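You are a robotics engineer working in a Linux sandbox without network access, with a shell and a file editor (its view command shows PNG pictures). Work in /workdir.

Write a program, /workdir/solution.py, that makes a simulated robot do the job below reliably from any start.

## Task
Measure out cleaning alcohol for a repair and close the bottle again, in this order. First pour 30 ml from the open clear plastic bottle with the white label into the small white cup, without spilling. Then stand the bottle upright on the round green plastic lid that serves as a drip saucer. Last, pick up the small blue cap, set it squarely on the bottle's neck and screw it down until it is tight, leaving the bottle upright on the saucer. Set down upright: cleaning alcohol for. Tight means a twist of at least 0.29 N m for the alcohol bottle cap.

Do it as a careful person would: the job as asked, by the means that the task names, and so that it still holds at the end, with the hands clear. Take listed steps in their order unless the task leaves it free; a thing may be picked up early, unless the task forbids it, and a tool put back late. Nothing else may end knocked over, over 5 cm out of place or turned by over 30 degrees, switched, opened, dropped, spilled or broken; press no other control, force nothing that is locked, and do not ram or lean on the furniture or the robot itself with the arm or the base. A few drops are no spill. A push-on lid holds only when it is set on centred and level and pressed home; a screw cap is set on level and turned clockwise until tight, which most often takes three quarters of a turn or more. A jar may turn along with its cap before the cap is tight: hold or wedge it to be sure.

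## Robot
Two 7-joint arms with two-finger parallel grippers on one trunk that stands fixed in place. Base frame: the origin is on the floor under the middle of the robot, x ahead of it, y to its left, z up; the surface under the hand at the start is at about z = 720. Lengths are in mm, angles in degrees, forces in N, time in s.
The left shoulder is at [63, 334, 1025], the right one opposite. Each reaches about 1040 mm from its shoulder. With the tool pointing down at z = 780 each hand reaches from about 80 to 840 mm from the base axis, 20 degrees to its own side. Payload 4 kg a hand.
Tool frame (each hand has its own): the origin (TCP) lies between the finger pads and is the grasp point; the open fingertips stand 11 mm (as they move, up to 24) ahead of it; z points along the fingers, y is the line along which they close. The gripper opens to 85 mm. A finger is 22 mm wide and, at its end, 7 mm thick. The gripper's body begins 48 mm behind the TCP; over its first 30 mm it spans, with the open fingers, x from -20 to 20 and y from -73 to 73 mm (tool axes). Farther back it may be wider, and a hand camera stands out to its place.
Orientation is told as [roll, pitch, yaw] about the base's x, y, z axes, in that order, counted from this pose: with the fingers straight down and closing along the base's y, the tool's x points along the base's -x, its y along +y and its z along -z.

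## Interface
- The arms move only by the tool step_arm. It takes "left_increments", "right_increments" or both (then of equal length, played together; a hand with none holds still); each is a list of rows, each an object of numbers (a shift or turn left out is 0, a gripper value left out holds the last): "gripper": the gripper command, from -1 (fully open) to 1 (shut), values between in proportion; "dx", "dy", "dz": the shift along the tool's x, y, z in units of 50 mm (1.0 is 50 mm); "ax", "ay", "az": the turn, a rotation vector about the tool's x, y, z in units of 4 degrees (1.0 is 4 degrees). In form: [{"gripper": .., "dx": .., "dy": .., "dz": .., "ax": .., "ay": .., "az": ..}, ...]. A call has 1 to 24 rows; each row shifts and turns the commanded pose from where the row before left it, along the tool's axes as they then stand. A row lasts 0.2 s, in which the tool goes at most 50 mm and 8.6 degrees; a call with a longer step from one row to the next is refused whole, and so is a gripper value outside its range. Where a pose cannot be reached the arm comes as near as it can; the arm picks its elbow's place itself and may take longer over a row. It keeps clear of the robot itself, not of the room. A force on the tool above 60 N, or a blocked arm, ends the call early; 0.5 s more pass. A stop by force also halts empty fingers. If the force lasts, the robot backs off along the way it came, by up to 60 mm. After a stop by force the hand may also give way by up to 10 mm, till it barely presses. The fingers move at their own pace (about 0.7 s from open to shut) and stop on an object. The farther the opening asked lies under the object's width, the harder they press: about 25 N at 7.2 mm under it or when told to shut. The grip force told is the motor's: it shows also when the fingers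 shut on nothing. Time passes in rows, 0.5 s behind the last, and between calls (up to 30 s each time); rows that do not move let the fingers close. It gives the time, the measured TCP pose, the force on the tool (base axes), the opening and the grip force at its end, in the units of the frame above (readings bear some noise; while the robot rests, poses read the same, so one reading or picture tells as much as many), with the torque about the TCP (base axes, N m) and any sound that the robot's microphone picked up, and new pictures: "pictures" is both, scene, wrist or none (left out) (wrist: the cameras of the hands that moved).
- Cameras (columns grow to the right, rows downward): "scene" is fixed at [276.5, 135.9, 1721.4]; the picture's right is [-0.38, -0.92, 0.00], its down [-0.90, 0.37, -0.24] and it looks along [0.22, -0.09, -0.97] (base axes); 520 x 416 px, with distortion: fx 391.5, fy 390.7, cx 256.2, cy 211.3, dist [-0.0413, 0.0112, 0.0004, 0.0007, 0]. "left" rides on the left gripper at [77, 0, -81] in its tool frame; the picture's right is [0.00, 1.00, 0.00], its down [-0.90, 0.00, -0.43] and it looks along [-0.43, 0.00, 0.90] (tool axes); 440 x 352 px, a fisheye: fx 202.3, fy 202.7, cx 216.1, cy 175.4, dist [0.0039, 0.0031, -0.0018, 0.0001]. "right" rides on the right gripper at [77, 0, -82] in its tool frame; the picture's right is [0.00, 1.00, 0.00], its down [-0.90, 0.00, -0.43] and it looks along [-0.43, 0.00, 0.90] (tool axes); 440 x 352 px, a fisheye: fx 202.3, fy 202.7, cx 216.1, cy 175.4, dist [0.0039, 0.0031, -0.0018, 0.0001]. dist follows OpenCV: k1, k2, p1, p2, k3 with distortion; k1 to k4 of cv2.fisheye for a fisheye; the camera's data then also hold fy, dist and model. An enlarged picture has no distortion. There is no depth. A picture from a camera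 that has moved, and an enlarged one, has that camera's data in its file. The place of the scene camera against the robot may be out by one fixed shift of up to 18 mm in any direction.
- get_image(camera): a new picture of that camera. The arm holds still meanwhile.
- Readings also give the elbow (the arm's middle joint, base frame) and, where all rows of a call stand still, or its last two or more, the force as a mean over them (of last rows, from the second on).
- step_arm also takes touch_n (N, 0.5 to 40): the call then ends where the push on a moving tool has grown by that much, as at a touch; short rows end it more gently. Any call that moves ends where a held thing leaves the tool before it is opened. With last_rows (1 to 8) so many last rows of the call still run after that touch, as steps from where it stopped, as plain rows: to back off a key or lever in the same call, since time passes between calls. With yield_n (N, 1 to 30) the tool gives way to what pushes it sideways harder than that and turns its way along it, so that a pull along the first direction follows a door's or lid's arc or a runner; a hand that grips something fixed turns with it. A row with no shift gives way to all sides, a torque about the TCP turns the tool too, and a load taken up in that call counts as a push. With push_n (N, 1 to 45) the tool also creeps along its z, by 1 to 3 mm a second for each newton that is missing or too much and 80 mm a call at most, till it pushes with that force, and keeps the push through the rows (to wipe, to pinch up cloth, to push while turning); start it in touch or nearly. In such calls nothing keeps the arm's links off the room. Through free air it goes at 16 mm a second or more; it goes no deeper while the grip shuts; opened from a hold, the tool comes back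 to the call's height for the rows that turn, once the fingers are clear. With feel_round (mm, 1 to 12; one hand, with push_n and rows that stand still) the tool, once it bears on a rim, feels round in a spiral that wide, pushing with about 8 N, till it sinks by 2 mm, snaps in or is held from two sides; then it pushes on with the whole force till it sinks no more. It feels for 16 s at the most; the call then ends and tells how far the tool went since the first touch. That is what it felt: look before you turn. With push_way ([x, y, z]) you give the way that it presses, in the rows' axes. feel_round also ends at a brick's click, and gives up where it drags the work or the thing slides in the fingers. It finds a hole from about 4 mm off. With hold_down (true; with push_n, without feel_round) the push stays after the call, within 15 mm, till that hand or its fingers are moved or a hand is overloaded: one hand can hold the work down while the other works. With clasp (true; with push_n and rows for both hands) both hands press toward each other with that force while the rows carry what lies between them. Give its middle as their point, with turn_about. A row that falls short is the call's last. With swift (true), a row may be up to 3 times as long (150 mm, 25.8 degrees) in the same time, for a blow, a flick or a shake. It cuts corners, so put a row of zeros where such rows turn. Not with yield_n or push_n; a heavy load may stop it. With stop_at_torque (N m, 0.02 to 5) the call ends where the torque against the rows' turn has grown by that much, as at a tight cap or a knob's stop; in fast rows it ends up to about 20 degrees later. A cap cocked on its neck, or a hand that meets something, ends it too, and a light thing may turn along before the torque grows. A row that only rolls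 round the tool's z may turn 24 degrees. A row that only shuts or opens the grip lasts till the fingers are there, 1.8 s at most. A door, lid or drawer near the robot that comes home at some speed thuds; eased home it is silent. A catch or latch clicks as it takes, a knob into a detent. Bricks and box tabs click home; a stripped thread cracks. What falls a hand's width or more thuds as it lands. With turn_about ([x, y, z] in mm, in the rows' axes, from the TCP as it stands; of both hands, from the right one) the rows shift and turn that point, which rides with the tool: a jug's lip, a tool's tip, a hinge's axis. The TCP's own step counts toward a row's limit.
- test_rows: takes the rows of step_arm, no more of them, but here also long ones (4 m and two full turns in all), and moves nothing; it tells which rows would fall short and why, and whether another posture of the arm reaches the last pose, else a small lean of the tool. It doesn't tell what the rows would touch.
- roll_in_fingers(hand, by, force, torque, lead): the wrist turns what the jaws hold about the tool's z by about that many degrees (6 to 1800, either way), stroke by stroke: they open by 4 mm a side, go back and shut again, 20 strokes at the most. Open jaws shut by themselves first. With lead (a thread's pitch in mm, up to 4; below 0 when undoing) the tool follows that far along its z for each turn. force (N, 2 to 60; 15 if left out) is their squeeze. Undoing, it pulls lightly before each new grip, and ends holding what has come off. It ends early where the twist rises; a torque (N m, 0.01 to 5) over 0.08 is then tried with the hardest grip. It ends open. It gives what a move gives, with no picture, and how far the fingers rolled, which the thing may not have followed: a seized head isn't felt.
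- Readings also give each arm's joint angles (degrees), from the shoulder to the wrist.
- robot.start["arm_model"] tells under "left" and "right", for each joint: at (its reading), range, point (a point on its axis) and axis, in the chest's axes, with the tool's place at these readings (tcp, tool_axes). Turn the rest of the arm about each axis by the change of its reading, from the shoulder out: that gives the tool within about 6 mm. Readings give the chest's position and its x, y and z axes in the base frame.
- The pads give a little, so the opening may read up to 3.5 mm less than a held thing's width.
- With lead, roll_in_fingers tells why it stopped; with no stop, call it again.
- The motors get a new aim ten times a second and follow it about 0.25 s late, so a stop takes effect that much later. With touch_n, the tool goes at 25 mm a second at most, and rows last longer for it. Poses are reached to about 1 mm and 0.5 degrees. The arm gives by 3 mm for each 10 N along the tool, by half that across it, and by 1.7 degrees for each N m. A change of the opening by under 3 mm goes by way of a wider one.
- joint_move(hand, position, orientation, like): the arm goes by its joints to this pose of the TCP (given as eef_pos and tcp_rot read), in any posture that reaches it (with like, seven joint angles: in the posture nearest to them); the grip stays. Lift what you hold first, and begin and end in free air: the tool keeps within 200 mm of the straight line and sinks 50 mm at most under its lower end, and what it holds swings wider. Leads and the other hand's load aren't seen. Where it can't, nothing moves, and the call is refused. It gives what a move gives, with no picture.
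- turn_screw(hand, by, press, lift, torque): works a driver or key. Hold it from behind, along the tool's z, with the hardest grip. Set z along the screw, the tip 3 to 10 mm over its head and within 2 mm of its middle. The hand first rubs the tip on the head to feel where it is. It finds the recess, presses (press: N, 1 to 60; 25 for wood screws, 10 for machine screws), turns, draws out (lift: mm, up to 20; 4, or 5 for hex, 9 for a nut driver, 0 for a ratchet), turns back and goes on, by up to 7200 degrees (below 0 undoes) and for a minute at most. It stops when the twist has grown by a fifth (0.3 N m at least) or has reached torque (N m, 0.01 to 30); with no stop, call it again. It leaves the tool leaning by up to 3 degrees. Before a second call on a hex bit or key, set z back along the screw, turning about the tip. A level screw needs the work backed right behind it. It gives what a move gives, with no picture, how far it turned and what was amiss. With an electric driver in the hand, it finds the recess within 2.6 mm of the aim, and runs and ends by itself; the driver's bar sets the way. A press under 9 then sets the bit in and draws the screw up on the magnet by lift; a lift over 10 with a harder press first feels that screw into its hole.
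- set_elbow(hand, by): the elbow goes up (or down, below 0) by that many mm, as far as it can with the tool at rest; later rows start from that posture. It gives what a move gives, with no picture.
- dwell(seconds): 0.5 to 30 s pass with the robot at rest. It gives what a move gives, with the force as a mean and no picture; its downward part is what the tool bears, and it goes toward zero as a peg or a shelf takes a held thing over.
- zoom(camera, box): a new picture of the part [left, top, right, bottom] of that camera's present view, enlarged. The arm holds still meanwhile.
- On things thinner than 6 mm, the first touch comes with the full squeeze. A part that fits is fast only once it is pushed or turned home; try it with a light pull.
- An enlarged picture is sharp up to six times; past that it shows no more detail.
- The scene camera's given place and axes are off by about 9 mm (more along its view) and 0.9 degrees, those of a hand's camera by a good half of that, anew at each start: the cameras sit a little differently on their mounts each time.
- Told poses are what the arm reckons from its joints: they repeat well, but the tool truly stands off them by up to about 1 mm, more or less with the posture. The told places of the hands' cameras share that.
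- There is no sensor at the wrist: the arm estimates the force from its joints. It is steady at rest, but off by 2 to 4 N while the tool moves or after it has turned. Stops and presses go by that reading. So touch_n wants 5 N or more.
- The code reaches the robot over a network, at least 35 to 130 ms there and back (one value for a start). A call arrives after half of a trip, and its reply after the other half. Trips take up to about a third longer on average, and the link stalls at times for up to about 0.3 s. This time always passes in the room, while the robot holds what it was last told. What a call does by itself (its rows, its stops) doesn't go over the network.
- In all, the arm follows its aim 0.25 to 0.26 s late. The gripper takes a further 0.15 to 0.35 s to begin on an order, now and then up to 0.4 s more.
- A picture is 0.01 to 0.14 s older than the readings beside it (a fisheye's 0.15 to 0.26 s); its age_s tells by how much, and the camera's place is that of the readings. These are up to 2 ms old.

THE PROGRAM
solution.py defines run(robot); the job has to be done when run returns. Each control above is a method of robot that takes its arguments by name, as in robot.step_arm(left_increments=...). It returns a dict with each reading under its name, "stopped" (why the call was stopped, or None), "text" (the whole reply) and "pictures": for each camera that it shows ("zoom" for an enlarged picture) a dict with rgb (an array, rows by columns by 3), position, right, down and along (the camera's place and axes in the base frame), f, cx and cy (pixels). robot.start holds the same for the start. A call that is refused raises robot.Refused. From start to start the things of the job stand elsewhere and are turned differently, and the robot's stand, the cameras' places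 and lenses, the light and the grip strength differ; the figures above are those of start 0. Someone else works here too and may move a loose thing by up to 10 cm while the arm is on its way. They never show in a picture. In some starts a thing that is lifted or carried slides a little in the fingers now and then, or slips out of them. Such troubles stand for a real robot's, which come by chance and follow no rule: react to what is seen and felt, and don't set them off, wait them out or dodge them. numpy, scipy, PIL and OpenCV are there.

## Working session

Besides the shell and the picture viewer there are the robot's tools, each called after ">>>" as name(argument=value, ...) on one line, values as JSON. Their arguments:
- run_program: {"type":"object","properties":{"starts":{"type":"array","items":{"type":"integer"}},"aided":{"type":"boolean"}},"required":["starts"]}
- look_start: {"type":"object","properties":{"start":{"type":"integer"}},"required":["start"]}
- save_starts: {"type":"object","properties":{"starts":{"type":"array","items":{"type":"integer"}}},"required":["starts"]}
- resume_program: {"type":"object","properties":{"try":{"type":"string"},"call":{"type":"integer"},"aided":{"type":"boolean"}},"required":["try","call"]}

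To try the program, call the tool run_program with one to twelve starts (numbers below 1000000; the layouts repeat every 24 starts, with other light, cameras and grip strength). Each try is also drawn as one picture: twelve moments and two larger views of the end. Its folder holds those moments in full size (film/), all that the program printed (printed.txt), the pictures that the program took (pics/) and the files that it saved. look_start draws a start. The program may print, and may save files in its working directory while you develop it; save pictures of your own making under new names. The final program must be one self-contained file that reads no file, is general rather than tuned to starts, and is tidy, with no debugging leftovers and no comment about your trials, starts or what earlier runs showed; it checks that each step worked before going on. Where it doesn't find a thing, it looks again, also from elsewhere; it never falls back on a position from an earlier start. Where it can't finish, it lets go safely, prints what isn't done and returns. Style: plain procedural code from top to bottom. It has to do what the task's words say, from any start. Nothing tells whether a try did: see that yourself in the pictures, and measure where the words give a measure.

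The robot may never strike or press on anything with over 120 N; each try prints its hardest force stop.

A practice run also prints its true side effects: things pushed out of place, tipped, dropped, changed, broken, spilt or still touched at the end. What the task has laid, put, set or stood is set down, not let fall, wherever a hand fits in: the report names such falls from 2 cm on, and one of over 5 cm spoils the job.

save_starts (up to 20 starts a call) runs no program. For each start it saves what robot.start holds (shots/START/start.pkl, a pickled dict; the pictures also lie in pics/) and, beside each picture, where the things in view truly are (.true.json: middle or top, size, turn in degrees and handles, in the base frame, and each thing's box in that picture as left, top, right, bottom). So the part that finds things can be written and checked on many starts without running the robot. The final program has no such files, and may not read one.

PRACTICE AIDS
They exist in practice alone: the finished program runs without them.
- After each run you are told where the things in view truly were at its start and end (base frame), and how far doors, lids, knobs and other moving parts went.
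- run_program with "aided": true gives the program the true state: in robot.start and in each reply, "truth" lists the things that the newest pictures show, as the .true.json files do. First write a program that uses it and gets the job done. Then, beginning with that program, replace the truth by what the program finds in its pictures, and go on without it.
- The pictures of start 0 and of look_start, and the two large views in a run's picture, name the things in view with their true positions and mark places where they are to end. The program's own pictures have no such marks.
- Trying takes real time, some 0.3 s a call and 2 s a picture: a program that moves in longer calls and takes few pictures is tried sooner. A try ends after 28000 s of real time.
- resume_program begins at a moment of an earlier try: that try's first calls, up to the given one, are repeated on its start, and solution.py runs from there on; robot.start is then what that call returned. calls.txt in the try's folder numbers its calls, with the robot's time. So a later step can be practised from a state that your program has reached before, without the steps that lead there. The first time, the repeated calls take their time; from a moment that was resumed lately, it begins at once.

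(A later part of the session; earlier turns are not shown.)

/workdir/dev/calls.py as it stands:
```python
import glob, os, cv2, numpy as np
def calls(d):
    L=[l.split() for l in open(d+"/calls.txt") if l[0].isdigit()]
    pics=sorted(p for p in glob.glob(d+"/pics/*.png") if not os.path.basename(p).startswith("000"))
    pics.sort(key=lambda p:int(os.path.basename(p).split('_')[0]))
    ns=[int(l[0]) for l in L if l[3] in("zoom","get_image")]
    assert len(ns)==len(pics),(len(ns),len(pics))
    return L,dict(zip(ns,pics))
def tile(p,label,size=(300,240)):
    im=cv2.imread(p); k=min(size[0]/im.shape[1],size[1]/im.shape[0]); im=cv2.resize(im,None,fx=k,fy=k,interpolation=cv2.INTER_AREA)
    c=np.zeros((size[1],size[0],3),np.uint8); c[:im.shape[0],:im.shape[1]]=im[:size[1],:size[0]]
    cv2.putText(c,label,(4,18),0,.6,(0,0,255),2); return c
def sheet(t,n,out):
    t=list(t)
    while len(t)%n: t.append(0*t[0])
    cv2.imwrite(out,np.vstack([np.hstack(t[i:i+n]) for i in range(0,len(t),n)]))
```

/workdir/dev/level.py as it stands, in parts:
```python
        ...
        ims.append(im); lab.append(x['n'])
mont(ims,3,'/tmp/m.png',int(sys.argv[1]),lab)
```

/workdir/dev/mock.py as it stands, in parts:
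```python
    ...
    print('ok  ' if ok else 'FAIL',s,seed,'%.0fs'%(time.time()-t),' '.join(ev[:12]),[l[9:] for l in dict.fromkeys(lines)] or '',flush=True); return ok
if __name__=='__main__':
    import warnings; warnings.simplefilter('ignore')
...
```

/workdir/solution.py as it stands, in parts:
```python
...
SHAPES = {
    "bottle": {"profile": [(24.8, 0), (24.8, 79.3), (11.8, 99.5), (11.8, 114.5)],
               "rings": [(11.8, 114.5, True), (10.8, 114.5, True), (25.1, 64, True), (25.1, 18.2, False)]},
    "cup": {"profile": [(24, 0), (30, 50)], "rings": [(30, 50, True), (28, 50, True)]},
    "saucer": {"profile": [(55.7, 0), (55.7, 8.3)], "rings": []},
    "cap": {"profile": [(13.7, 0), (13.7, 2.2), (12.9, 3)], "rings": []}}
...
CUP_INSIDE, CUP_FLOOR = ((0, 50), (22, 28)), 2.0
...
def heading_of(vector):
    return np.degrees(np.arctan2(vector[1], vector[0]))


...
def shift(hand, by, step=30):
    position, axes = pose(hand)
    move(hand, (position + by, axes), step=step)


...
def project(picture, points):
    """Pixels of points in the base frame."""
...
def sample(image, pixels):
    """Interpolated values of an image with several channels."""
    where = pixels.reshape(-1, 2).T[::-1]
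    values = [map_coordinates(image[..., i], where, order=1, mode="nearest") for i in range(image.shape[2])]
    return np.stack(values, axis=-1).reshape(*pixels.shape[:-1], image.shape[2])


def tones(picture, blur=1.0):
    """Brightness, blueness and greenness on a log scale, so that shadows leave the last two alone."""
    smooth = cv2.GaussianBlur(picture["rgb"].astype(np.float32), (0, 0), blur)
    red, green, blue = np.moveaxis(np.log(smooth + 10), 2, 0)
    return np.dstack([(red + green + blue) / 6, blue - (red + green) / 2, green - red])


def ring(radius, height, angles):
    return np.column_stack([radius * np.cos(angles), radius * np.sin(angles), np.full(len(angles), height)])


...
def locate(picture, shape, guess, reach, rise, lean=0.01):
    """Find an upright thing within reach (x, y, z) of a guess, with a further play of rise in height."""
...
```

View /tmp/a.png

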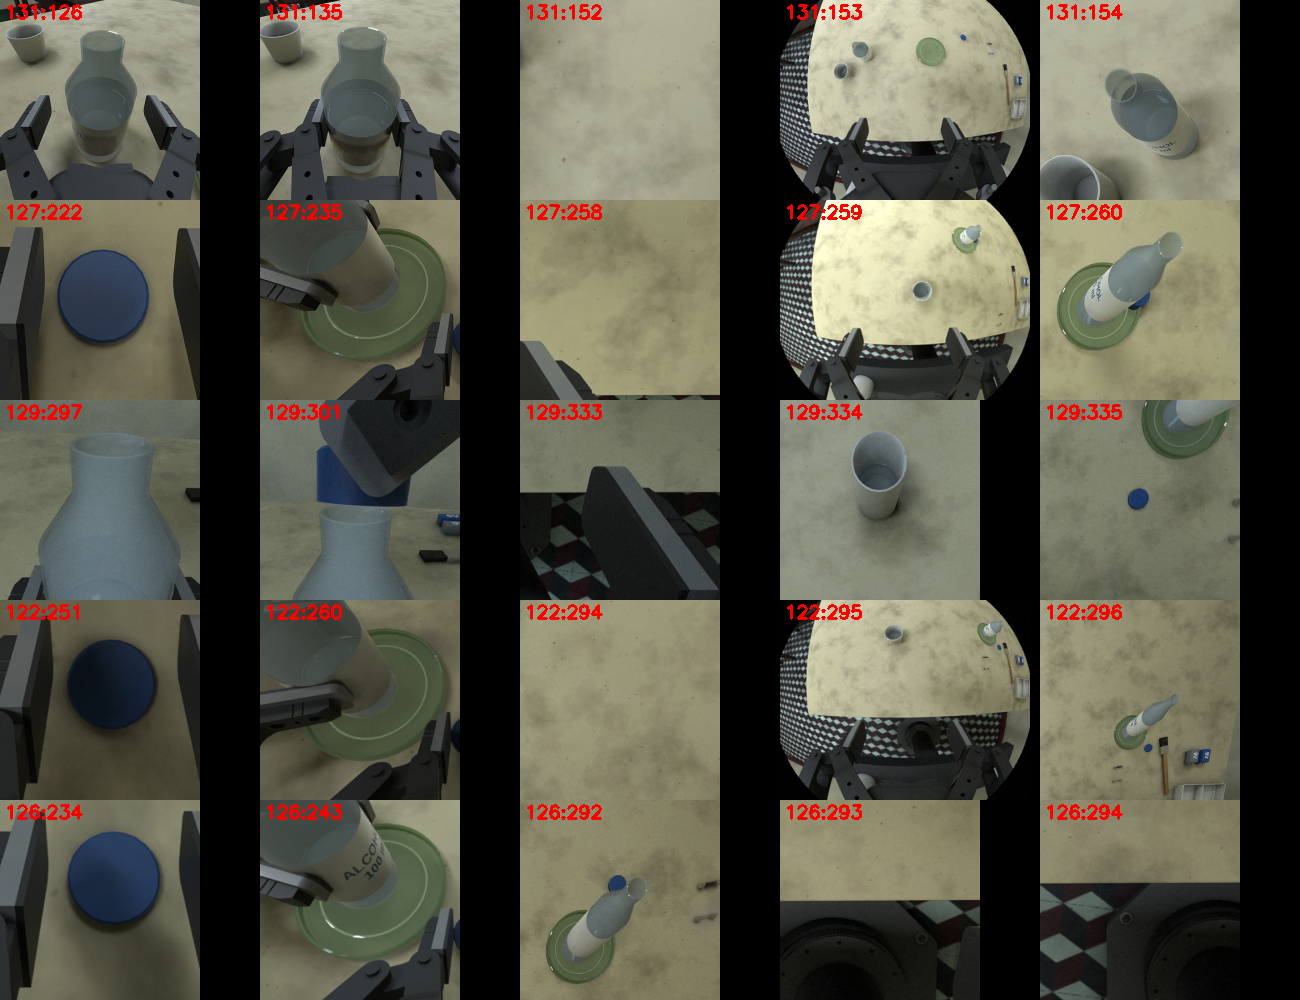

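View /workdir/runs/052_start131/film.png

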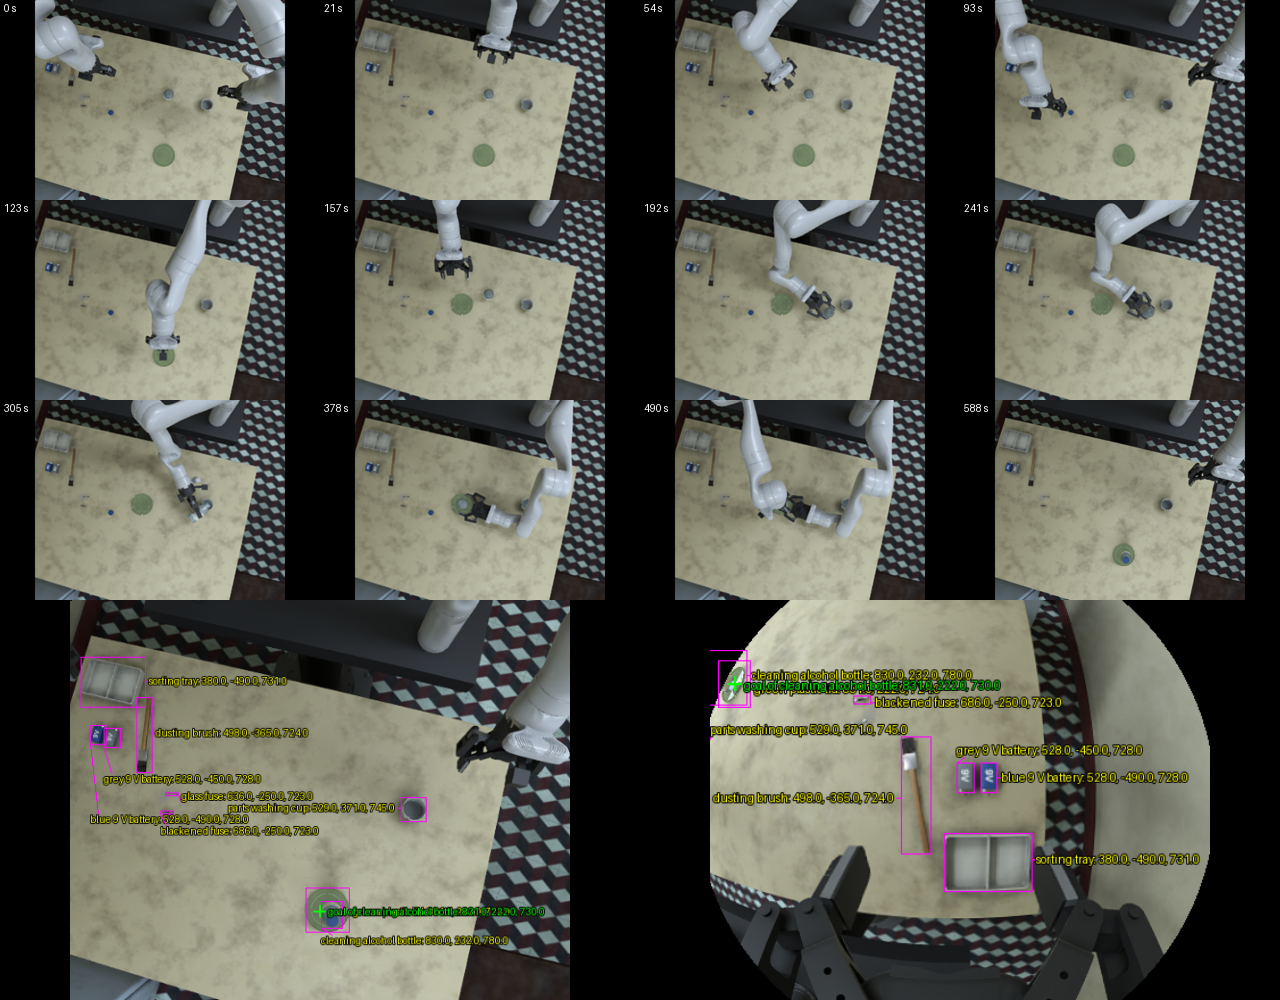

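>>> run_program(starts=[132,133,134,135,136,137,138,139,140,141,142,143])

```text
start 132: the program ran to its end; ended at 538 s after 370 calls; force stops 0; side effects: none; picture: runs/053_start132/film.png
truly, at the start (base frame, mm): cleaning alcohol bottle middle [338.0, -62.0, 777.0], turned 142.0 degrees; parts washing cup middle [576.0, 118.0, 745.0], turned 110.0 degrees; green plastic lid middle [827.0, 5.0, 724.0], turned 99.0 degrees; alcohol bottle cap middle [500.0, -108.0, 721.0], turned 90.0 degrees; dusting brush middle [498.0, -415.0, 724.0], turned 10.0 degrees
truly, at the end (base frame, mm): cleaning alcohol bottle middle [821.0, 11.0, 780.0], turned -126.0 degrees; parts washing cup middle [576.0, 118.0, 745.0], turned 110.0 degrees; green plastic lid middle [823.0, 4.0, 724.0], turned 111.0 degrees; dusting brush middle [498.0, -415.0, 724.0], turned 10.0 degrees; grey 9 V battery middle [528.0, -500.0, 728.0], turned -180.0 degrees; blue 9 V battery middle [528.0, -540.0, 728.0], turned -180.0 degrees; sorting tray middle [380.0, -540.0, 731.0], turned 90.0 degrees; blackened fuse middle [500.0, -258.0, 723.0], turned 100.0 degrees
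truly, parts that move: spares drawer slides from 0 (shut) to 280 (open) mm: 0 at the start, 0 to 0 on the way, 0 at the end; tool drawer slides from 0 (shut) to 280 (open) mm: 0 at the start, 0 to 0 on the way, 0 at the end
The cup holds 29.9 ml.
The cap sits squarely and took a twist of 0.42 N m.
The job is done.

start 133: the program ran to its end; ended at 436 s after 300 calls; force stops 0; side effects: none; picture: runs/053_start133/film.png
truly, at the start (base frame, mm): cleaning alcohol bottle middle [367.0, -28.0, 777.0], turned 106.0 degrees; parts washing cup middle [319.0, 97.0, 745.0], turned -105.0 degrees; green plastic lid middle [575.0, 55.0, 724.0], turned -5.0 degrees; blackened fuse middle [390.0, -300.0, 723.0], turned 100.0 degrees; glass fuse middle [340.0, -300.0, 723.0], turned 100.0 degrees; alcohol bottle cap middle [390.0, -150.0, 721.0], turned 90.0 degrees; dusting brush middle [498.0, -415.0, 724.0], turned 10.0 degrees; grey 9 V battery middle [528.0, -500.0, 728.0], turned -180.0 degrees; blue 9 V battery middle [528.0, -540.0, 728.0], turned -180.0 degrees; sorting tray middle [380.0, -540.0, 731.0], turned 90.0 degrees
truly, at the end (base frame, mm): cleaning alcohol bottle middle [573.0, 61.0, 780.0], turned 144.0 degrees; parts washing cup middle [319.0, 97.0, 745.0], turned -105.0 degrees; green plastic lid middle [575.0, 54.0, 724.0], turned -6.0 degrees; dusting brush middle [498.0, -415.0, 724.0], turned 10.0 degrees; grey 9 V battery middle [528.0, -500.0, 728.0], turned -180.0 degrees; blue 9 V battery middle [528.0, -540.0, 728.0], turned -180.0 degrees; sorting tray middle [380.0, -540.0, 731.0], turned 90.0 degrees; blackened fuse middle [390.0, -300.0, 723.0], turned 100.0 degrees; glass fuse middle [340.0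, -300.0, 723.0], turned 100.0 degrees; alcohol bottle cap middle [573.0, 61.0, 840.0], turned 132.0 degrees
truly, parts that move: spares drawer slides from 0 (shut) to 280 (open) mm: 0 at the start, 0 to 0 on the way, 0 at the end; tool drawer slides from 0 (shut) to 280 (open) mm: 0 at the start, 0 to 0 on the way, 0 at the end
The cup holds 33.2 ml.
The cap sits squarely and took a twist of 0.42 N m.
The job is done.

start 134: the program ran to its end; ended at 430 s after 289 calls; force stops 0; side effects: none; picture: runs/053_start134/film.png
truly, at the start (base frame, mm): cleaning alcohol bottle middle [633.0, 124.0, 777.0], turned 179.0 degrees; parts washing cup middle [311.0, 220.0, 745.0], turned -8.0 degrees; green plastic lid middle [560.0, -45.0, 724.0], turned -88.0 degrees; alcohol bottle cap middle [500.0, -134.0, 721.0], turned 90.0 degrees; blackened fuse middle [500.0, -284.0, 723.0], turned 100.0 degrees; glass fuse middle [450.0, -284.0, 723.0], turned 100.0 degrees; dusting brush middle [498.0, -465.0, 724.0], turned 10.0 degrees
truly, at the end (base frame, mm): cleaning alcohol bottle middle [557.0, -38.0, 780.0], turned 69.0 degrees; parts washing cup middle [311.0, 220.0, 745.0], turned -8.0 degrees; green plastic lid middle [561.0, -45.0, 724.0], turned -89.0 degrees; dusting brush middle [498.0, -465.0, 724.0], turned 10.0 degrees; grey 9 V battery middle [528.0, -550.0, 728.0], turned -180.0 degrees; glass fuse middle [450.0, -284.0, 723.0], turned 100.0 degrees; blackened fuse middle [500.0, -284.0, 723.0], turned 100.0 degrees; blue 9 V battery middle [528.0, -590.0, 728.0], turned -180.0 degrees; sorting tray middle [380.0, -590.0, 731.0], turned 90.0 degrees; alcohol bottle cap middle [557.0, -38.0, 840.0], turned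 171.0 degrees
The cup holds 30.8 ml.
The cap sits squarely and took a twist of 0.42 N m.
The job is done.

start 135: the program ran to its end; ended at 485 s after 313 calls; force stops 0; side effects: none; picture: runs/053_start135/film.png
truly, at the start (base frame, mm): cleaning alcohol bottle middle [468.0, 111.0, 777.0], turned 113.0 degrees; parts washing cup middle [361.0, 377.0, 745.0], turned -171.0 degrees; green plastic lid middle [602.0, -175.0, 724.0], turned 72.0 degrees; alcohol bottle cap middle [428.0, -100.0, 721.0], turned 90.0 degrees; blackened fuse middle [428.0, -250.0, 723.0], turned 100.0 degrees; glass fuse middle [378.0, -250.0, 723.0], turned 100.0 degrees
truly, at the end (base frame, mm): cleaning alcohol bottle middle [602.0, -169.0, 780.0], turned 168.0 degrees; parts washing cup middle [361.0, 377.0, 745.0], turned -171.0 degrees; green plastic lid middle [600.0, -176.0, 724.0], turned 72.0 degrees; sorting tray middle [430.0, -490.0, 731.0], turned 90.0 degrees; grey 9 V battery middle [578.0, -450.0, 728.0], turned -180.0 degrees; blue 9 V battery middle [578.0, -490.0, 728.0], turned -180.0 degrees; dusting brush middle [548.0, -365.0, 724.0], turned 10.0 degrees; alcohol bottle cap middle [602.0, -169.0, 840.0], turned -164.0 degrees; blackened fuse middle [428.0, -250.0, 723.0], turned 100.0 degrees
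truly, parts that move: spares drawer slides from 0 (shut) to 280 (open) mm: 0 at the start, 0 to 0 on the way, 0 at the end; tool drawer slides from 0 (shut) to 280 (open) mm: 0 at the start, 0 to 0 on the way, 0 at the end
The cup holds 31.3 ml.
The cap sits squarely and took a twist of 0.42 N m.
The job is done.

start 136: the program ran to its end; ended at 546 s after 358 calls; force stops 0; side effects: none; picture: runs/053_start136/film.png
truly, at the start (base frame, mm): cleaning alcohol bottle middle [619.0, -185.0, 777.0], turned -86.0 degrees; parts washing cup middle [519.0, 329.0, 745.0], turned 33.0 degrees; green plastic lid middle [795.0, -164.0, 724.0], turned -17.0 degrees; glass fuse middle [492.0, -300.0, 723.0], turned 100.0 degrees; blackened fuse middle [542.0, -300.0, 723.0], turned 100.0 degrees; alcohol bottle cap middle [542.0, -150.0, 721.0], turned 90.0 degrees; dusting brush middle [598.0, -415.0, 724.0], turned 10.0 degrees; grey 9 V battery middle [628.0, -500.0, 728.0], turned -180.0 degrees; sorting tray middle [480.0, -540.0, 731.0], turned 90.0 degrees; blue 9 V battery middle [628.0, -540.0, 728.0], turned -180.0 degrees; spares drawer middle [506.0, 220.0, 556.0], slid to 0.0 (shut 0.0, open 280.0)
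truly, at the end (base frame, mm): cleaning alcohol bottle middle [796.0, -158.0, 780.0], turned -85.0 degrees; parts washing cup middle [519.0, 329.0, 745.0], turned 33.0 degrees; green plastic lid middle [795.0, -166.0, 724.0], turned -30.0 degrees; sorting tray middle [480.0, -540.0, 731.0], turned 90.0 degrees; glass fuse middle [492.0, -300.0, 723.0], turned 100.0 degrees; dusting brush middle [598.0, -415.0, 724.0], turned 10.0 degrees; blackened fuse middle [542.0, -300.0, 723.0], turned 100.0 degrees; grey 9 V battery middle [628.0, -500.0, 728.0], turned -180.0 degrees; blue 9 V battery middle [628.0, -540.0, 728.0], turned -180.0 degrees
truly, parts that move: spares drawer slides from 0 (shut) to 280 (open) mm: 0 at the start, 0 to 0 on the way, 0 at the end; tool drawer slides from 0 (shut) to 280 (open) mm: 0 at the start, 0 to 0 on the way, 0 at the end
The cup holds 31.3 ml.
The cap sits squarely and took a twist of 0.42 N m.
The job is done.

start 137: the program ran to its end; ended at 428 s after 310 calls; force stops 0; side effects: none; picture: runs/053_start137/film.png
truly, at the start (base frame, mm): cleaning alcohol bottle middle [343.0, -90.0, 777.0], turned -4.0 degrees; parts washing cup middle [383.0, 151.0, 745.0], turned 95.0 degrees; green plastic lid middle [496.0, -230.0, 724.0], turned 72.0 degrees; dusting brush middle [548.0, -465.0, 724.0], turned 10.0 degrees; blackened fuse middle [387.0, -350.0, 723.0], turned 100.0 degrees; grey 9 V battery middle [578.0, -550.0, 728.0], turned -180.0 degrees; glass fuse middle [337.0, -350.0, 723.0], turned 100.0 degrees; blue 9 V battery middle [578.0, -590.0, 728.0], turned -180.0 degrees; sorting tray middle [430.0, -590.0, 731.0], turned 90.0 degrees; alcohol bottle cap middle [387.0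, -200.0, 721.0], turned 90.0 degrees
truly, at the end (base frame, mm): cleaning alcohol bottle middle [496.0, -224.0, 780.0], turned 54.0 degrees; parts washing cup middle [383.0, 151.0, 745.0], turned 95.0 degrees; green plastic lid middle [495.0, -230.0, 724.0], turned 72.0 degrees; alcohol bottle cap middle [496.0, -224.0, 840.0], turned -154.0 degrees; blackened fuse middle [387.0, -350.0, 723.0], turned 100.0 degrees; dusting brush middle [548.0, -465.0, 724.0], turned 10.0 degrees; glass fuse middle [337.0, -350.0, 723.0], turned 100.0 degrees; sorting tray middle [430.0, -590.0, 731.0], turned 90.0 degrees; grey 9 V battery middle [578.0, -550.0, 728.0], turned -180.0 degrees; blue 9 V battery middle [578.0, -590.0, 728.0], turned -180.0 degrees
truly, parts that move: spares drawer slides from 0 (shut) to 280 (open) mm: 0 at the start, 0 to 0 on the way, 0 at the end; tool drawer slides from 0 (shut) to 280 (open) mm: 0 at the start, 0 to 0 on the way, 0 at the end
The cup holds 30.3 ml.
The cap sits squarely and took a twist of 0.42 N m.
The job is done.

start 138: the program ran to its end; ended at 788 s after 615 calls; force stops 0; side effects: none; picture: runs/053_start138/film.png
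truly, at the start (base frame, mm): cleaning alcohol bottle middle [658.0, 7.0, 777.0], turned -173.0 degrees; parts washing cup middle [554.0, 304.0, 745.0], turned -120.0 degrees; green plastic lid middle [769.0, 106.0, 724.0], turned 105.0 degrees; alcohol bottle cap middle [590.0, -150.0, 721.0], turned 90.0 degrees; glass fuse middle [540.0, -300.0, 723.0], turned 100.0 degrees; blackened fuse middle [590.0, -300.0, 723.0], turned 100.0 degrees; dusting brush middle [548.0, -415.0, 724.0], turned 10.0 degrees; grey 9 V battery middle [578.0, -500.0, 728.0], turned -180.0 degrees
truly, at the end (base frame, mm): cleaning alcohol bottle middle [767.0, 114.0, 780.0], turned -50.0 degrees; parts washing cup middle [554.0, 304.0, 745.0], turned -119.0 degrees; green plastic lid middle [767.0, 104.0, 724.0], turned 87.0 degrees; dusting brush middle [548.0, -415.0, 724.0], turned 10.0 degrees; sorting tray middle [430.0, -540.0, 731.0], turned 90.0 degrees; grey 9 V battery middle [578.0, -500.0, 728.0], turned -180.0 degrees; glass fuse middle [540.0, -300.0, 723.0], turned 100.0 degrees; blue 9 V battery middle [578.0, -540.0, 728.0], turned -180.0 degrees; blackened fuse middle [590.0, -300.0, 723.0], turned 100.0 degrees
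The cup holds 32.2 ml.
Trouble: the cap did not slide squarely up between the fingers
The cap sits squarely and took a twist of 0.42 N m.
The job is done.

start 139: the program ran to its end; ended at 539 s after 388 calls; force stops 0; side effects: none; picture: runs/053_start139/film.png
truly, at the start (base frame, mm): cleaning alcohol bottle middle [552.0, 282.0, 777.0], turned -151.0 degrees; parts washing cup middle [373.0, 299.0, 745.0], turned 161.0 degrees; green plastic lid middle [741.0, -84.0, 724.0], turned 94.0 degrees; alcohol bottle cap middle [550.0, -83.0, 721.0], turned 90.0 degrees; glass fuse middle [500.0, -233.0, 723.0], turned 100.0 degrees; blackened fuse middle [550.0, -233.0, 723.0], turned 100.0 degrees
truly, at the end (base frame, mm): cleaning alcohol bottle middle [822.0, -96.0, 780.0], turned 108.0 degrees; parts washing cup middle [373.0, 299.0, 745.0], turned 161.0 degrees; green plastic lid middle [823.0, -103.0, 724.0], turned 84.0 degrees; dusting brush middle [548.0, -415.0, 724.0], turned 10.0 degrees; sorting tray middle [430.0, -540.0, 731.0], turned 90.0 degrees; grey 9 V battery middle [578.0, -500.0, 728.0], turned -180.0 degrees; blue 9 V battery middle [578.0, -540.0, 728.0], turned -180.0 degrees; glass fuse middle [500.0, -233.0, 723.0], turned 100.0 degrees; blackened fuse middle [550.0, -233.0, 723.0], turned 100.0 degrees
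truly, parts that move: spares drawer slides from 0 (shut) to 280 (open) mm: 0 at the start, 0 to 0 on the way, 0 at the end
The cup holds 30.8 ml.
The cap sits squarely and took a twist of 0.42 N m.
The job is done.

start 140: the program ran to its end; ended at 538 s after 389 calls; force stops 0; side effects: none; picture: runs/053_start140/film.png
truly, at the start (base frame, mm): cleaning alcohol bottle middle [700.0, 178.0, 777.0], turned -63.0 degrees; parts washing cup middle [601.0, -100.0, 745.0], turned 8.0 degrees; green plastic lid middle [842.0, -40.0, 724.0], turned -59.0 degrees
truly, at the end (base frame, mm): cleaning alcohol bottle middle [835.0, 52.0, 780.0], turned -155.0 degrees; parts washing cup middle [601.0, -100.0, 745.0], turned 8.0 degrees; green plastic lid middle [836.0, 45.0, 724.0], turned -63.0 degrees; dusting brush middle [598.0, -465.0, 724.0], turned 10.0 degrees; sorting tray middle [480.0, -590.0, 731.0], turned 90.0 degrees; grey 9 V battery middle [628.0, -550.0, 728.0], turned -180.0 degrees; glass fuse middle [649.0, -350.0, 723.0], turned 100.0 degrees; blue 9 V battery middle [628.0, -590.0, 728.0], turned -180.0 degrees; blackened fuse middle [699.0, -350.0, 723.0], turned 100.0 degrees
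truly, parts that move: spares drawer slides from 0 (shut) to 280 (open) mm: 0 at the start, 0 to 0 on the way, 0 at the end
The cup holds 30.8 ml.
The cap sits squarely and took a twist of 0.42 N m.
The job is done.

start 141: the program ran to its end; ended at 442 s after 300 calls; force stops 0; side effects: none; picture: runs/053_start141/film.png
truly, at the start (base frame, mm): cleaning alcohol bottle middle [341.0, 205.0, 777.0], turned -147.0 degrees; parts washing cup middle [502.0, 219.0, 745.0], turned -137.0 degrees; green plastic lid middle [571.0, 79.0, 724.0], turned 155.0 degrees; alcohol bottle cap middle [450.0, -150.0, 721.0], turned 90.0 degrees; blackened fuse middle [450.0, -300.0, 723.0], turned 100.0 degrees; glass fuse middle [400.0, -300.0, 723.0], turned 100.0 degrees
truly, at the end (base frame, mm): cleaning alcohol bottle middle [567.0, 87.0, 780.0], turned -156.0 degrees; parts washing cup middle [502.0, 219.0, 745.0], turned -137.0 degrees; green plastic lid middle [571.0, 79.0, 724.0], turned 155.0 degrees; dusting brush middle [498.0, -415.0, 724.0], turned 10.0 degrees; grey 9 V battery middle [528.0, -500.0, 728.0], turned -180.0 degrees; blue 9 V battery middle [528.0, -540.0, 728.0], turned -180.0 degrees; blackened fuse middle [450.0, -300.0, 723.0], turned 100.0 degrees; sorting tray middle [380.0, -540.0, 731.0], turned 90.0 degrees; glass fuse middle [400.0, -300.0, 723.0], turned 100.0 degrees; alcohol bottle cap middle [567.0, 87.0, 840.0], turned -165.0 degrees
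truly, parts that move: spares drawer slides from 0 (shut) to 280 (open) mm: 0 at the start, 0 to 0 on the way, 0 at the end; tool drawer slides from 0 (shut) to 280 (open) mm: 0 at the start, 0 to 0 on the way, 0 at the end
The cup holds 29.9 ml.
The cap sits squarely and took a twist of 0.42 N m.
The job is done.

start 142: the program ran to its end; ended at 557 s after 371 calls; force stops 0; side effects: none; picture: runs/053_start142/film.png
truly, at the start (base frame, mm): cleaning alcohol bottle middle [642.0, 168.0, 777.0], turned -27.0 degrees; parts washing cup middle [543.0, 280.0, 745.0], turned -114.0 degrees; green plastic lid middle [861.0, 19.0, 724.0], turned -7.0 degrees; glass fuse middle [673.0, -250.0, 723.0], turned 100.0 degrees; alcohol bottle cap middle [723.0, -100.0, 721.0], turned 90.0 degrees; dusting brush middle [548.0, -365.0, 724.0], turned 10.0 degrees; blackened fuse middle [723.0, -250.0, 723.0], turned 100.0 degrees
truly, at the end (base frame, mm): cleaning alcohol bottle middle [854.0, 27.0, 780.0], turned -131.0 degrees; parts washing cup middle [543.0, 280.0, 745.0], turned -114.0 degrees; green plastic lid middle [856.0, 18.0, 724.0], turned -26.0 degrees; sorting tray middle [430.0, -490.0, 731.0], turned 90.0 degrees; grey 9 V battery middle [578.0, -450.0, 728.0], turned -180.0 degrees; dusting brush middle [548.0, -365.0, 724.0], turned 10.0 degrees; blue 9 V battery middle [578.0, -490.0, 728.0], turned -180.0 degrees; glass fuse middle [673.0, -250.0, 723.0], turned 100.0 degrees; blackened fuse middle [723.0, -250.0, 723.0], turned 100.0 degrees
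truly, parts that move: spares drawer slides from 0 (shut) to 280 (open) mm: 0 at the start, 0 to 0 on the way, 0 at the end
The cup holds 30.8 ml.
The cap sits squarely and took a twist of 0.42 N m.
The job is done.

start 143: the program ran to its end; ended at 523 s after 386 calls; force stops 0; side effects: none; picture: runs/053_start143/film.png
truly, at the start (base frame, mm): cleaning alcohol bottle middle [521.0, 132.0, 777.0], turned -19.0 degrees; parts washing cup middle [667.0, 150.0, 745.0], turned 147.0 degrees; green plastic lid middle [862.0, -51.0, 724.0], turned -98.0 degrees; alcohol bottle cap middle [629.0, -200.0, 721.0], turned 90.0 degrees
truly, at the end (base frame, mm): cleaning alcohol bottle middle [858.0, -51.0, 780.0], turned 40.0 degrees; parts washing cup middle [667.0, 150.0, 745.0], turned 147.0 degrees; green plastic lid middle [860.0, -57.0, 724.0], turned -107.0 degrees; dusting brush middle [548.0, -465.0, 724.0], turned 10.0 degrees; glass fuse middle [579.0, -350.0, 723.0], turned 100.0 degrees; sorting tray middle [430.0, -590.0, 731.0], turned 90.0 degrees; grey 9 V battery middle [578.0, -550.0, 728.0], turned -180.0 degrees; blackened fuse middle [629.0, -350.0, 723.0], turned 100.0 degrees; blue 9 V battery middle [578.0, -590.0, 728.0], turned -180.0 degrees
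truly, parts that move: spares drawer slides from 0 (shut) to 280 (open) mm: 0 at the start, 0 to 0 on the way, 0 at the end
The cup holds 30.8 ml.
The cap sits squarely and took a twist of 0.42 N m.
The job is done.
```

```bash
cd /workdir; cat > /tmp/lev2.py <<'E'
import json,sys
exec(open('/workdir/dev/calls.py').read())
exec(open('/workdir/solution.py').read())
def load(p):
    j=json.load(open(p[:-3]+'json')); j={k:(np.array(v) if isinstance(v,list) else v) for k,v in j.items()}; j['rgb']=cv2.imread(p)[...,::-1].copy(); return j
def vol(picture,guess):
    found=locate(picture,SHAPES['cup'],guess,(9,9,6),4)
    heights = np.arange(0, 45, 0.25); radii = np.interp(heights, *CUP_INSIDE)
    far_side = np.radians(heading_of(found["place"] - picture["position"])) + np.linspace(-0.5, 0.5, 41)
    wall = found["place"] + np.array([ring(radius, height, far_side) for radius, height in zip(radii, heights)])
    px=project(picture, wall)
    tint = sample(tones(picture, 1.5), px)[..., 1:].sum(axis=2)
    fall = gaussian_filter1d(np.median(tint[:-8] - tint[8:], axis=1), 1.5); i=fall.argmax()
    level = heights[4:-4][i] if fall.max() > 0.022 else 0
    return np.pi * (radii[(heights > CUP_FLOOR) & (heights <= level)] ** 2).sum() * 0.25 / 1000, found, px[i+4,::10], px
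if __name__=='__main__':
  T=[]
  for d,c in (('053_start133',(319,97)),('053_start138',(554,304)),('053_start132',(576,118))):
    L,P=calls('runs/'+d); t=[]
    for a,b in zip(L,L[1:]+[L[-1]]):
        pass
    ks=[int(L[i+1][0]) for i in range(1,len(L)-1) if L[i][3]=='dwell' and float(L[i][1])-float(L[i-1][1])>5]
    ks.append(min(k for k in P if k>ks[-1]))
    for k in ks:
        pic=load(P[k]); v,f,px,_=vol(pic,np.array([*c,720.]))
        print(d,k,'%.1f'%v,f['place'].round(1),'%.2f'%f['score'])
        im=np.uint8(np.clip(pic['rgb']*(200/np.percentile(pic['rgb'],98)),0,255))[...,::-1].copy()
        pts=project(pic,f['place']+f['edges'][0]); lo=np.maximum(pts.min(0)-12,0).astype(int); hi=(pts.max(0)+12).astype(int)
        im=im[lo[1]:hi[1],lo[0]:hi[0]]; s=400/max(im.shape); im=cv2.resize(im,None,fx=s,fy=s,interpolation=cv2.INTER_CUBIC)
        for u in px: cv2.circle(im,tuple(((u-lo+.5)*s).astype(int).tolist()),1,(0,0,255),-1)
        for u in pts[::2]: cv2.circle(im,tuple(((u-lo+.5)*s).astype(int).tolist()),1,(0,255,0),-1)
        cc=np.zeros((400,400,3),np.uint8); cc[:im.shape[0],:im.shape[1]]=im[:400,:400]; cv2.putText(cc,'%s:%d %.1f'%(d[-3:],k,v),(3,14),0,.5,(0,0,255)); t.append(cc)
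    T+=t[-3:]
  sheet(T,3,'/tmp/m.png')
E
python3 /tmp/lev2.py
```

```text
053_start133 122 12.6 [316.9  93.  719.3] 0.73
053_start133 127 20.8 [317.2  93.3 719.3] 0.75
053_start133 132 23.0 [316.9  92.9 719.3] 0.74
053_start133 137 26.6 [316.8  93.1 719.5] 0.74
053_start133 142 29.4 [317.   93.1 719.5] 0.74
053_start133 147 31.3 [317.1  93.1 719.5] 0.74
053_start133 151 32.2 [314.7  94.8 719.9] 0.70
053_start138 158 11.7 [557.6 308.9 718.8] 0.74
053_start138 163 20.8 [557.9 308.9 718.8] 0.74
053_start138 168 24.4 [557.9 309.1 718.7] 0.74
053_start138 173 27.1 [557.9 308.9 719. ] 0.74
053_start138 178 28.5 [557.5 308.9 718.7] 0.73
053_start138 183 29.4 [557.8 309.  718.6] 0.73
053_start138 188 30.8 [557.6 309.1 718.6] 0.72
053_start138 192 32.2 [557.  309.6 719.6] 0.75
053_start132 153 14.7 [578.8 116.4 723.2] 0.76
053_start132 158 20.8 [578.9 116.5 722.9] 0.77
053_start132 163 24.8 [578.8 116.7 722.9] 0.75
053_start132 168 26.2 [579.1 116.4 722.8] 0.75
053_start132 173 27.6 [578.9 116.5 722.9] 0.76
053_start132 178 29.4 [579.1 116.4 723. ] 0.77
053_start132 182 30.3 [573.  116.4 724.4] 0.68
```

View /tmp/m.png

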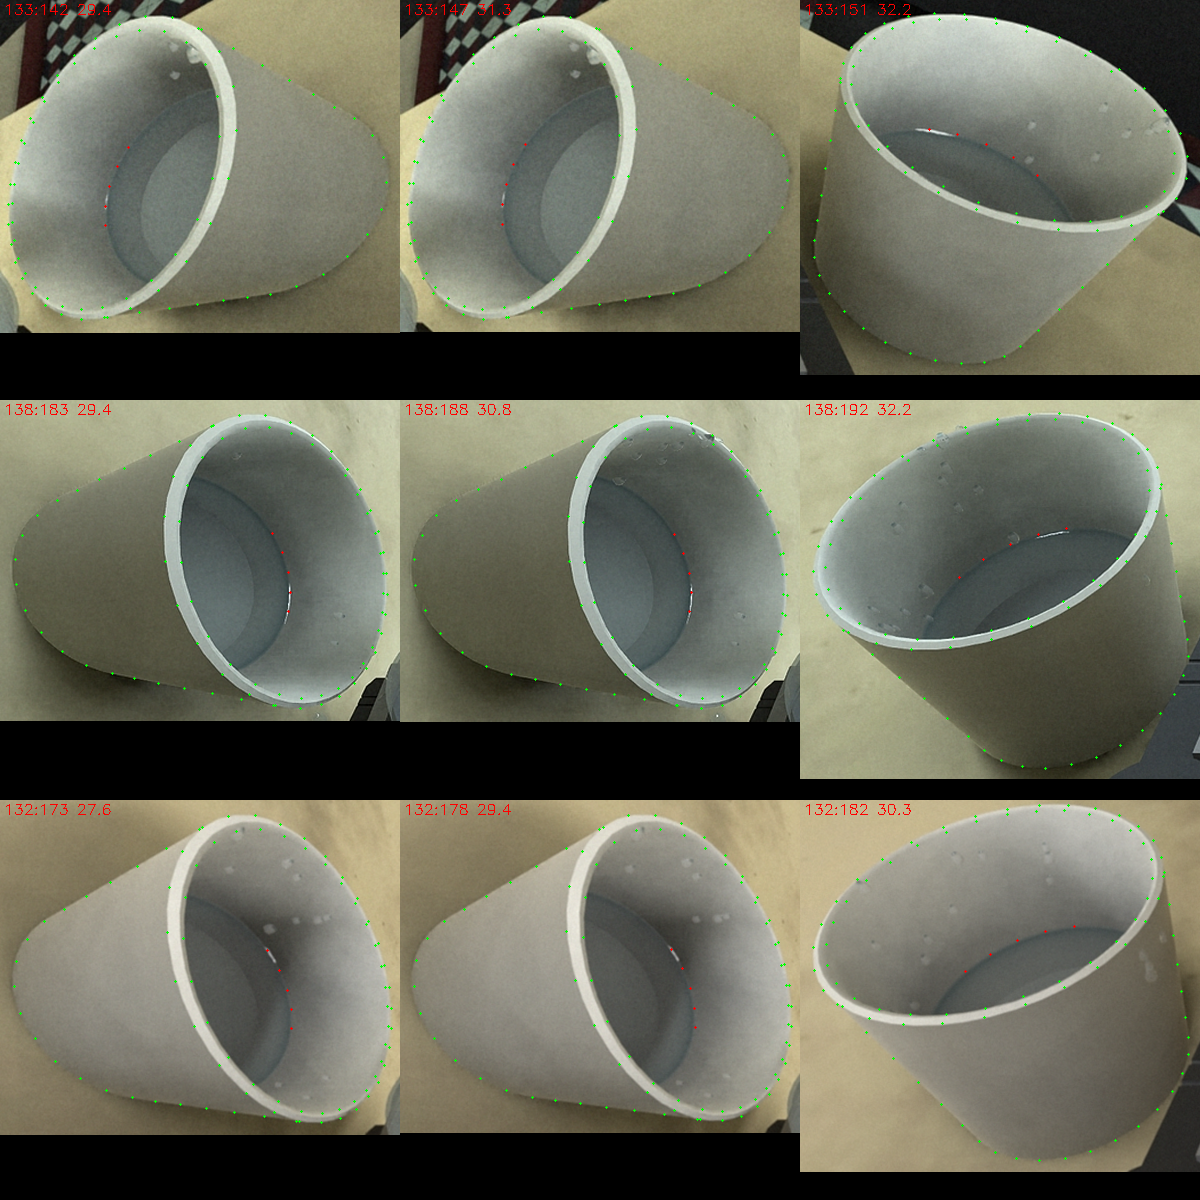

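```bash
cd /workdir && cmp solution.py dev/final_v2.py && echo same && python3 -m py_compile solution.py && echo compiles && wc -l solution.py && grep -nE "truth|open\(|pickle|imread" solution.py; ls runs | tail -4; ls runs/053* | head -30
```

```text
same
compiles
1549 solution.py
053_start140
053_start141
053_start142
053_start143
runs/053_start132:
calls.txt
film
film.png
pics
printed.txt
solution.py

runs/053_start133:
calls.txt
film
film.png
pics
printed.txt
solution.py

runs/053_start134:
calls.txt
film
film.png
pics
printed.txt
solution.py

runs/053_start135:
calls.txt
film
film.png
pics
printed.txt
```

```bash
cd /workdir && for d in runs/052_* runs/053_*; do s=$(cmp -s solution.py $d/solution.py && echo same || echo DIFF); echo "$d $s | $(tail -1 $d/printed.txt)"; done
```

```text
runs/052_start120 same | The job is done.
runs/052_start121 same | The job is done.
runs/052_start122 same | The job is done.
runs/052_start123 same | The job is done.
runs/052_start124 same | The job is done.
runs/052_start125 same | The job is done.
runs/052_start126 same | The job is done.
runs/052_start127 same | The job is done.
runs/052_start128 same | The job is done.
runs/052_start129 same | The job is done.
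runs/052_start130 same | The job is done.
runs/052_start131 same | The job is done.
runs/053_start132 same | The job is done.
runs/053_start133 same | The job is done.
runs/053_start134 same | The job is done.
runs/053_start135 same | The job is done.
runs/053_start136 same | The job is done.
runs/053_start137 same | The job is done.
runs/053_start138 same | The job is done.
runs/053_start139 same | The job is done.
runs/053_start140 same | The job is done.
runs/053_start141 same | The job is done.
runs/053_start142 same | The job is done.
runs/053_start143 same | The job is done.
```

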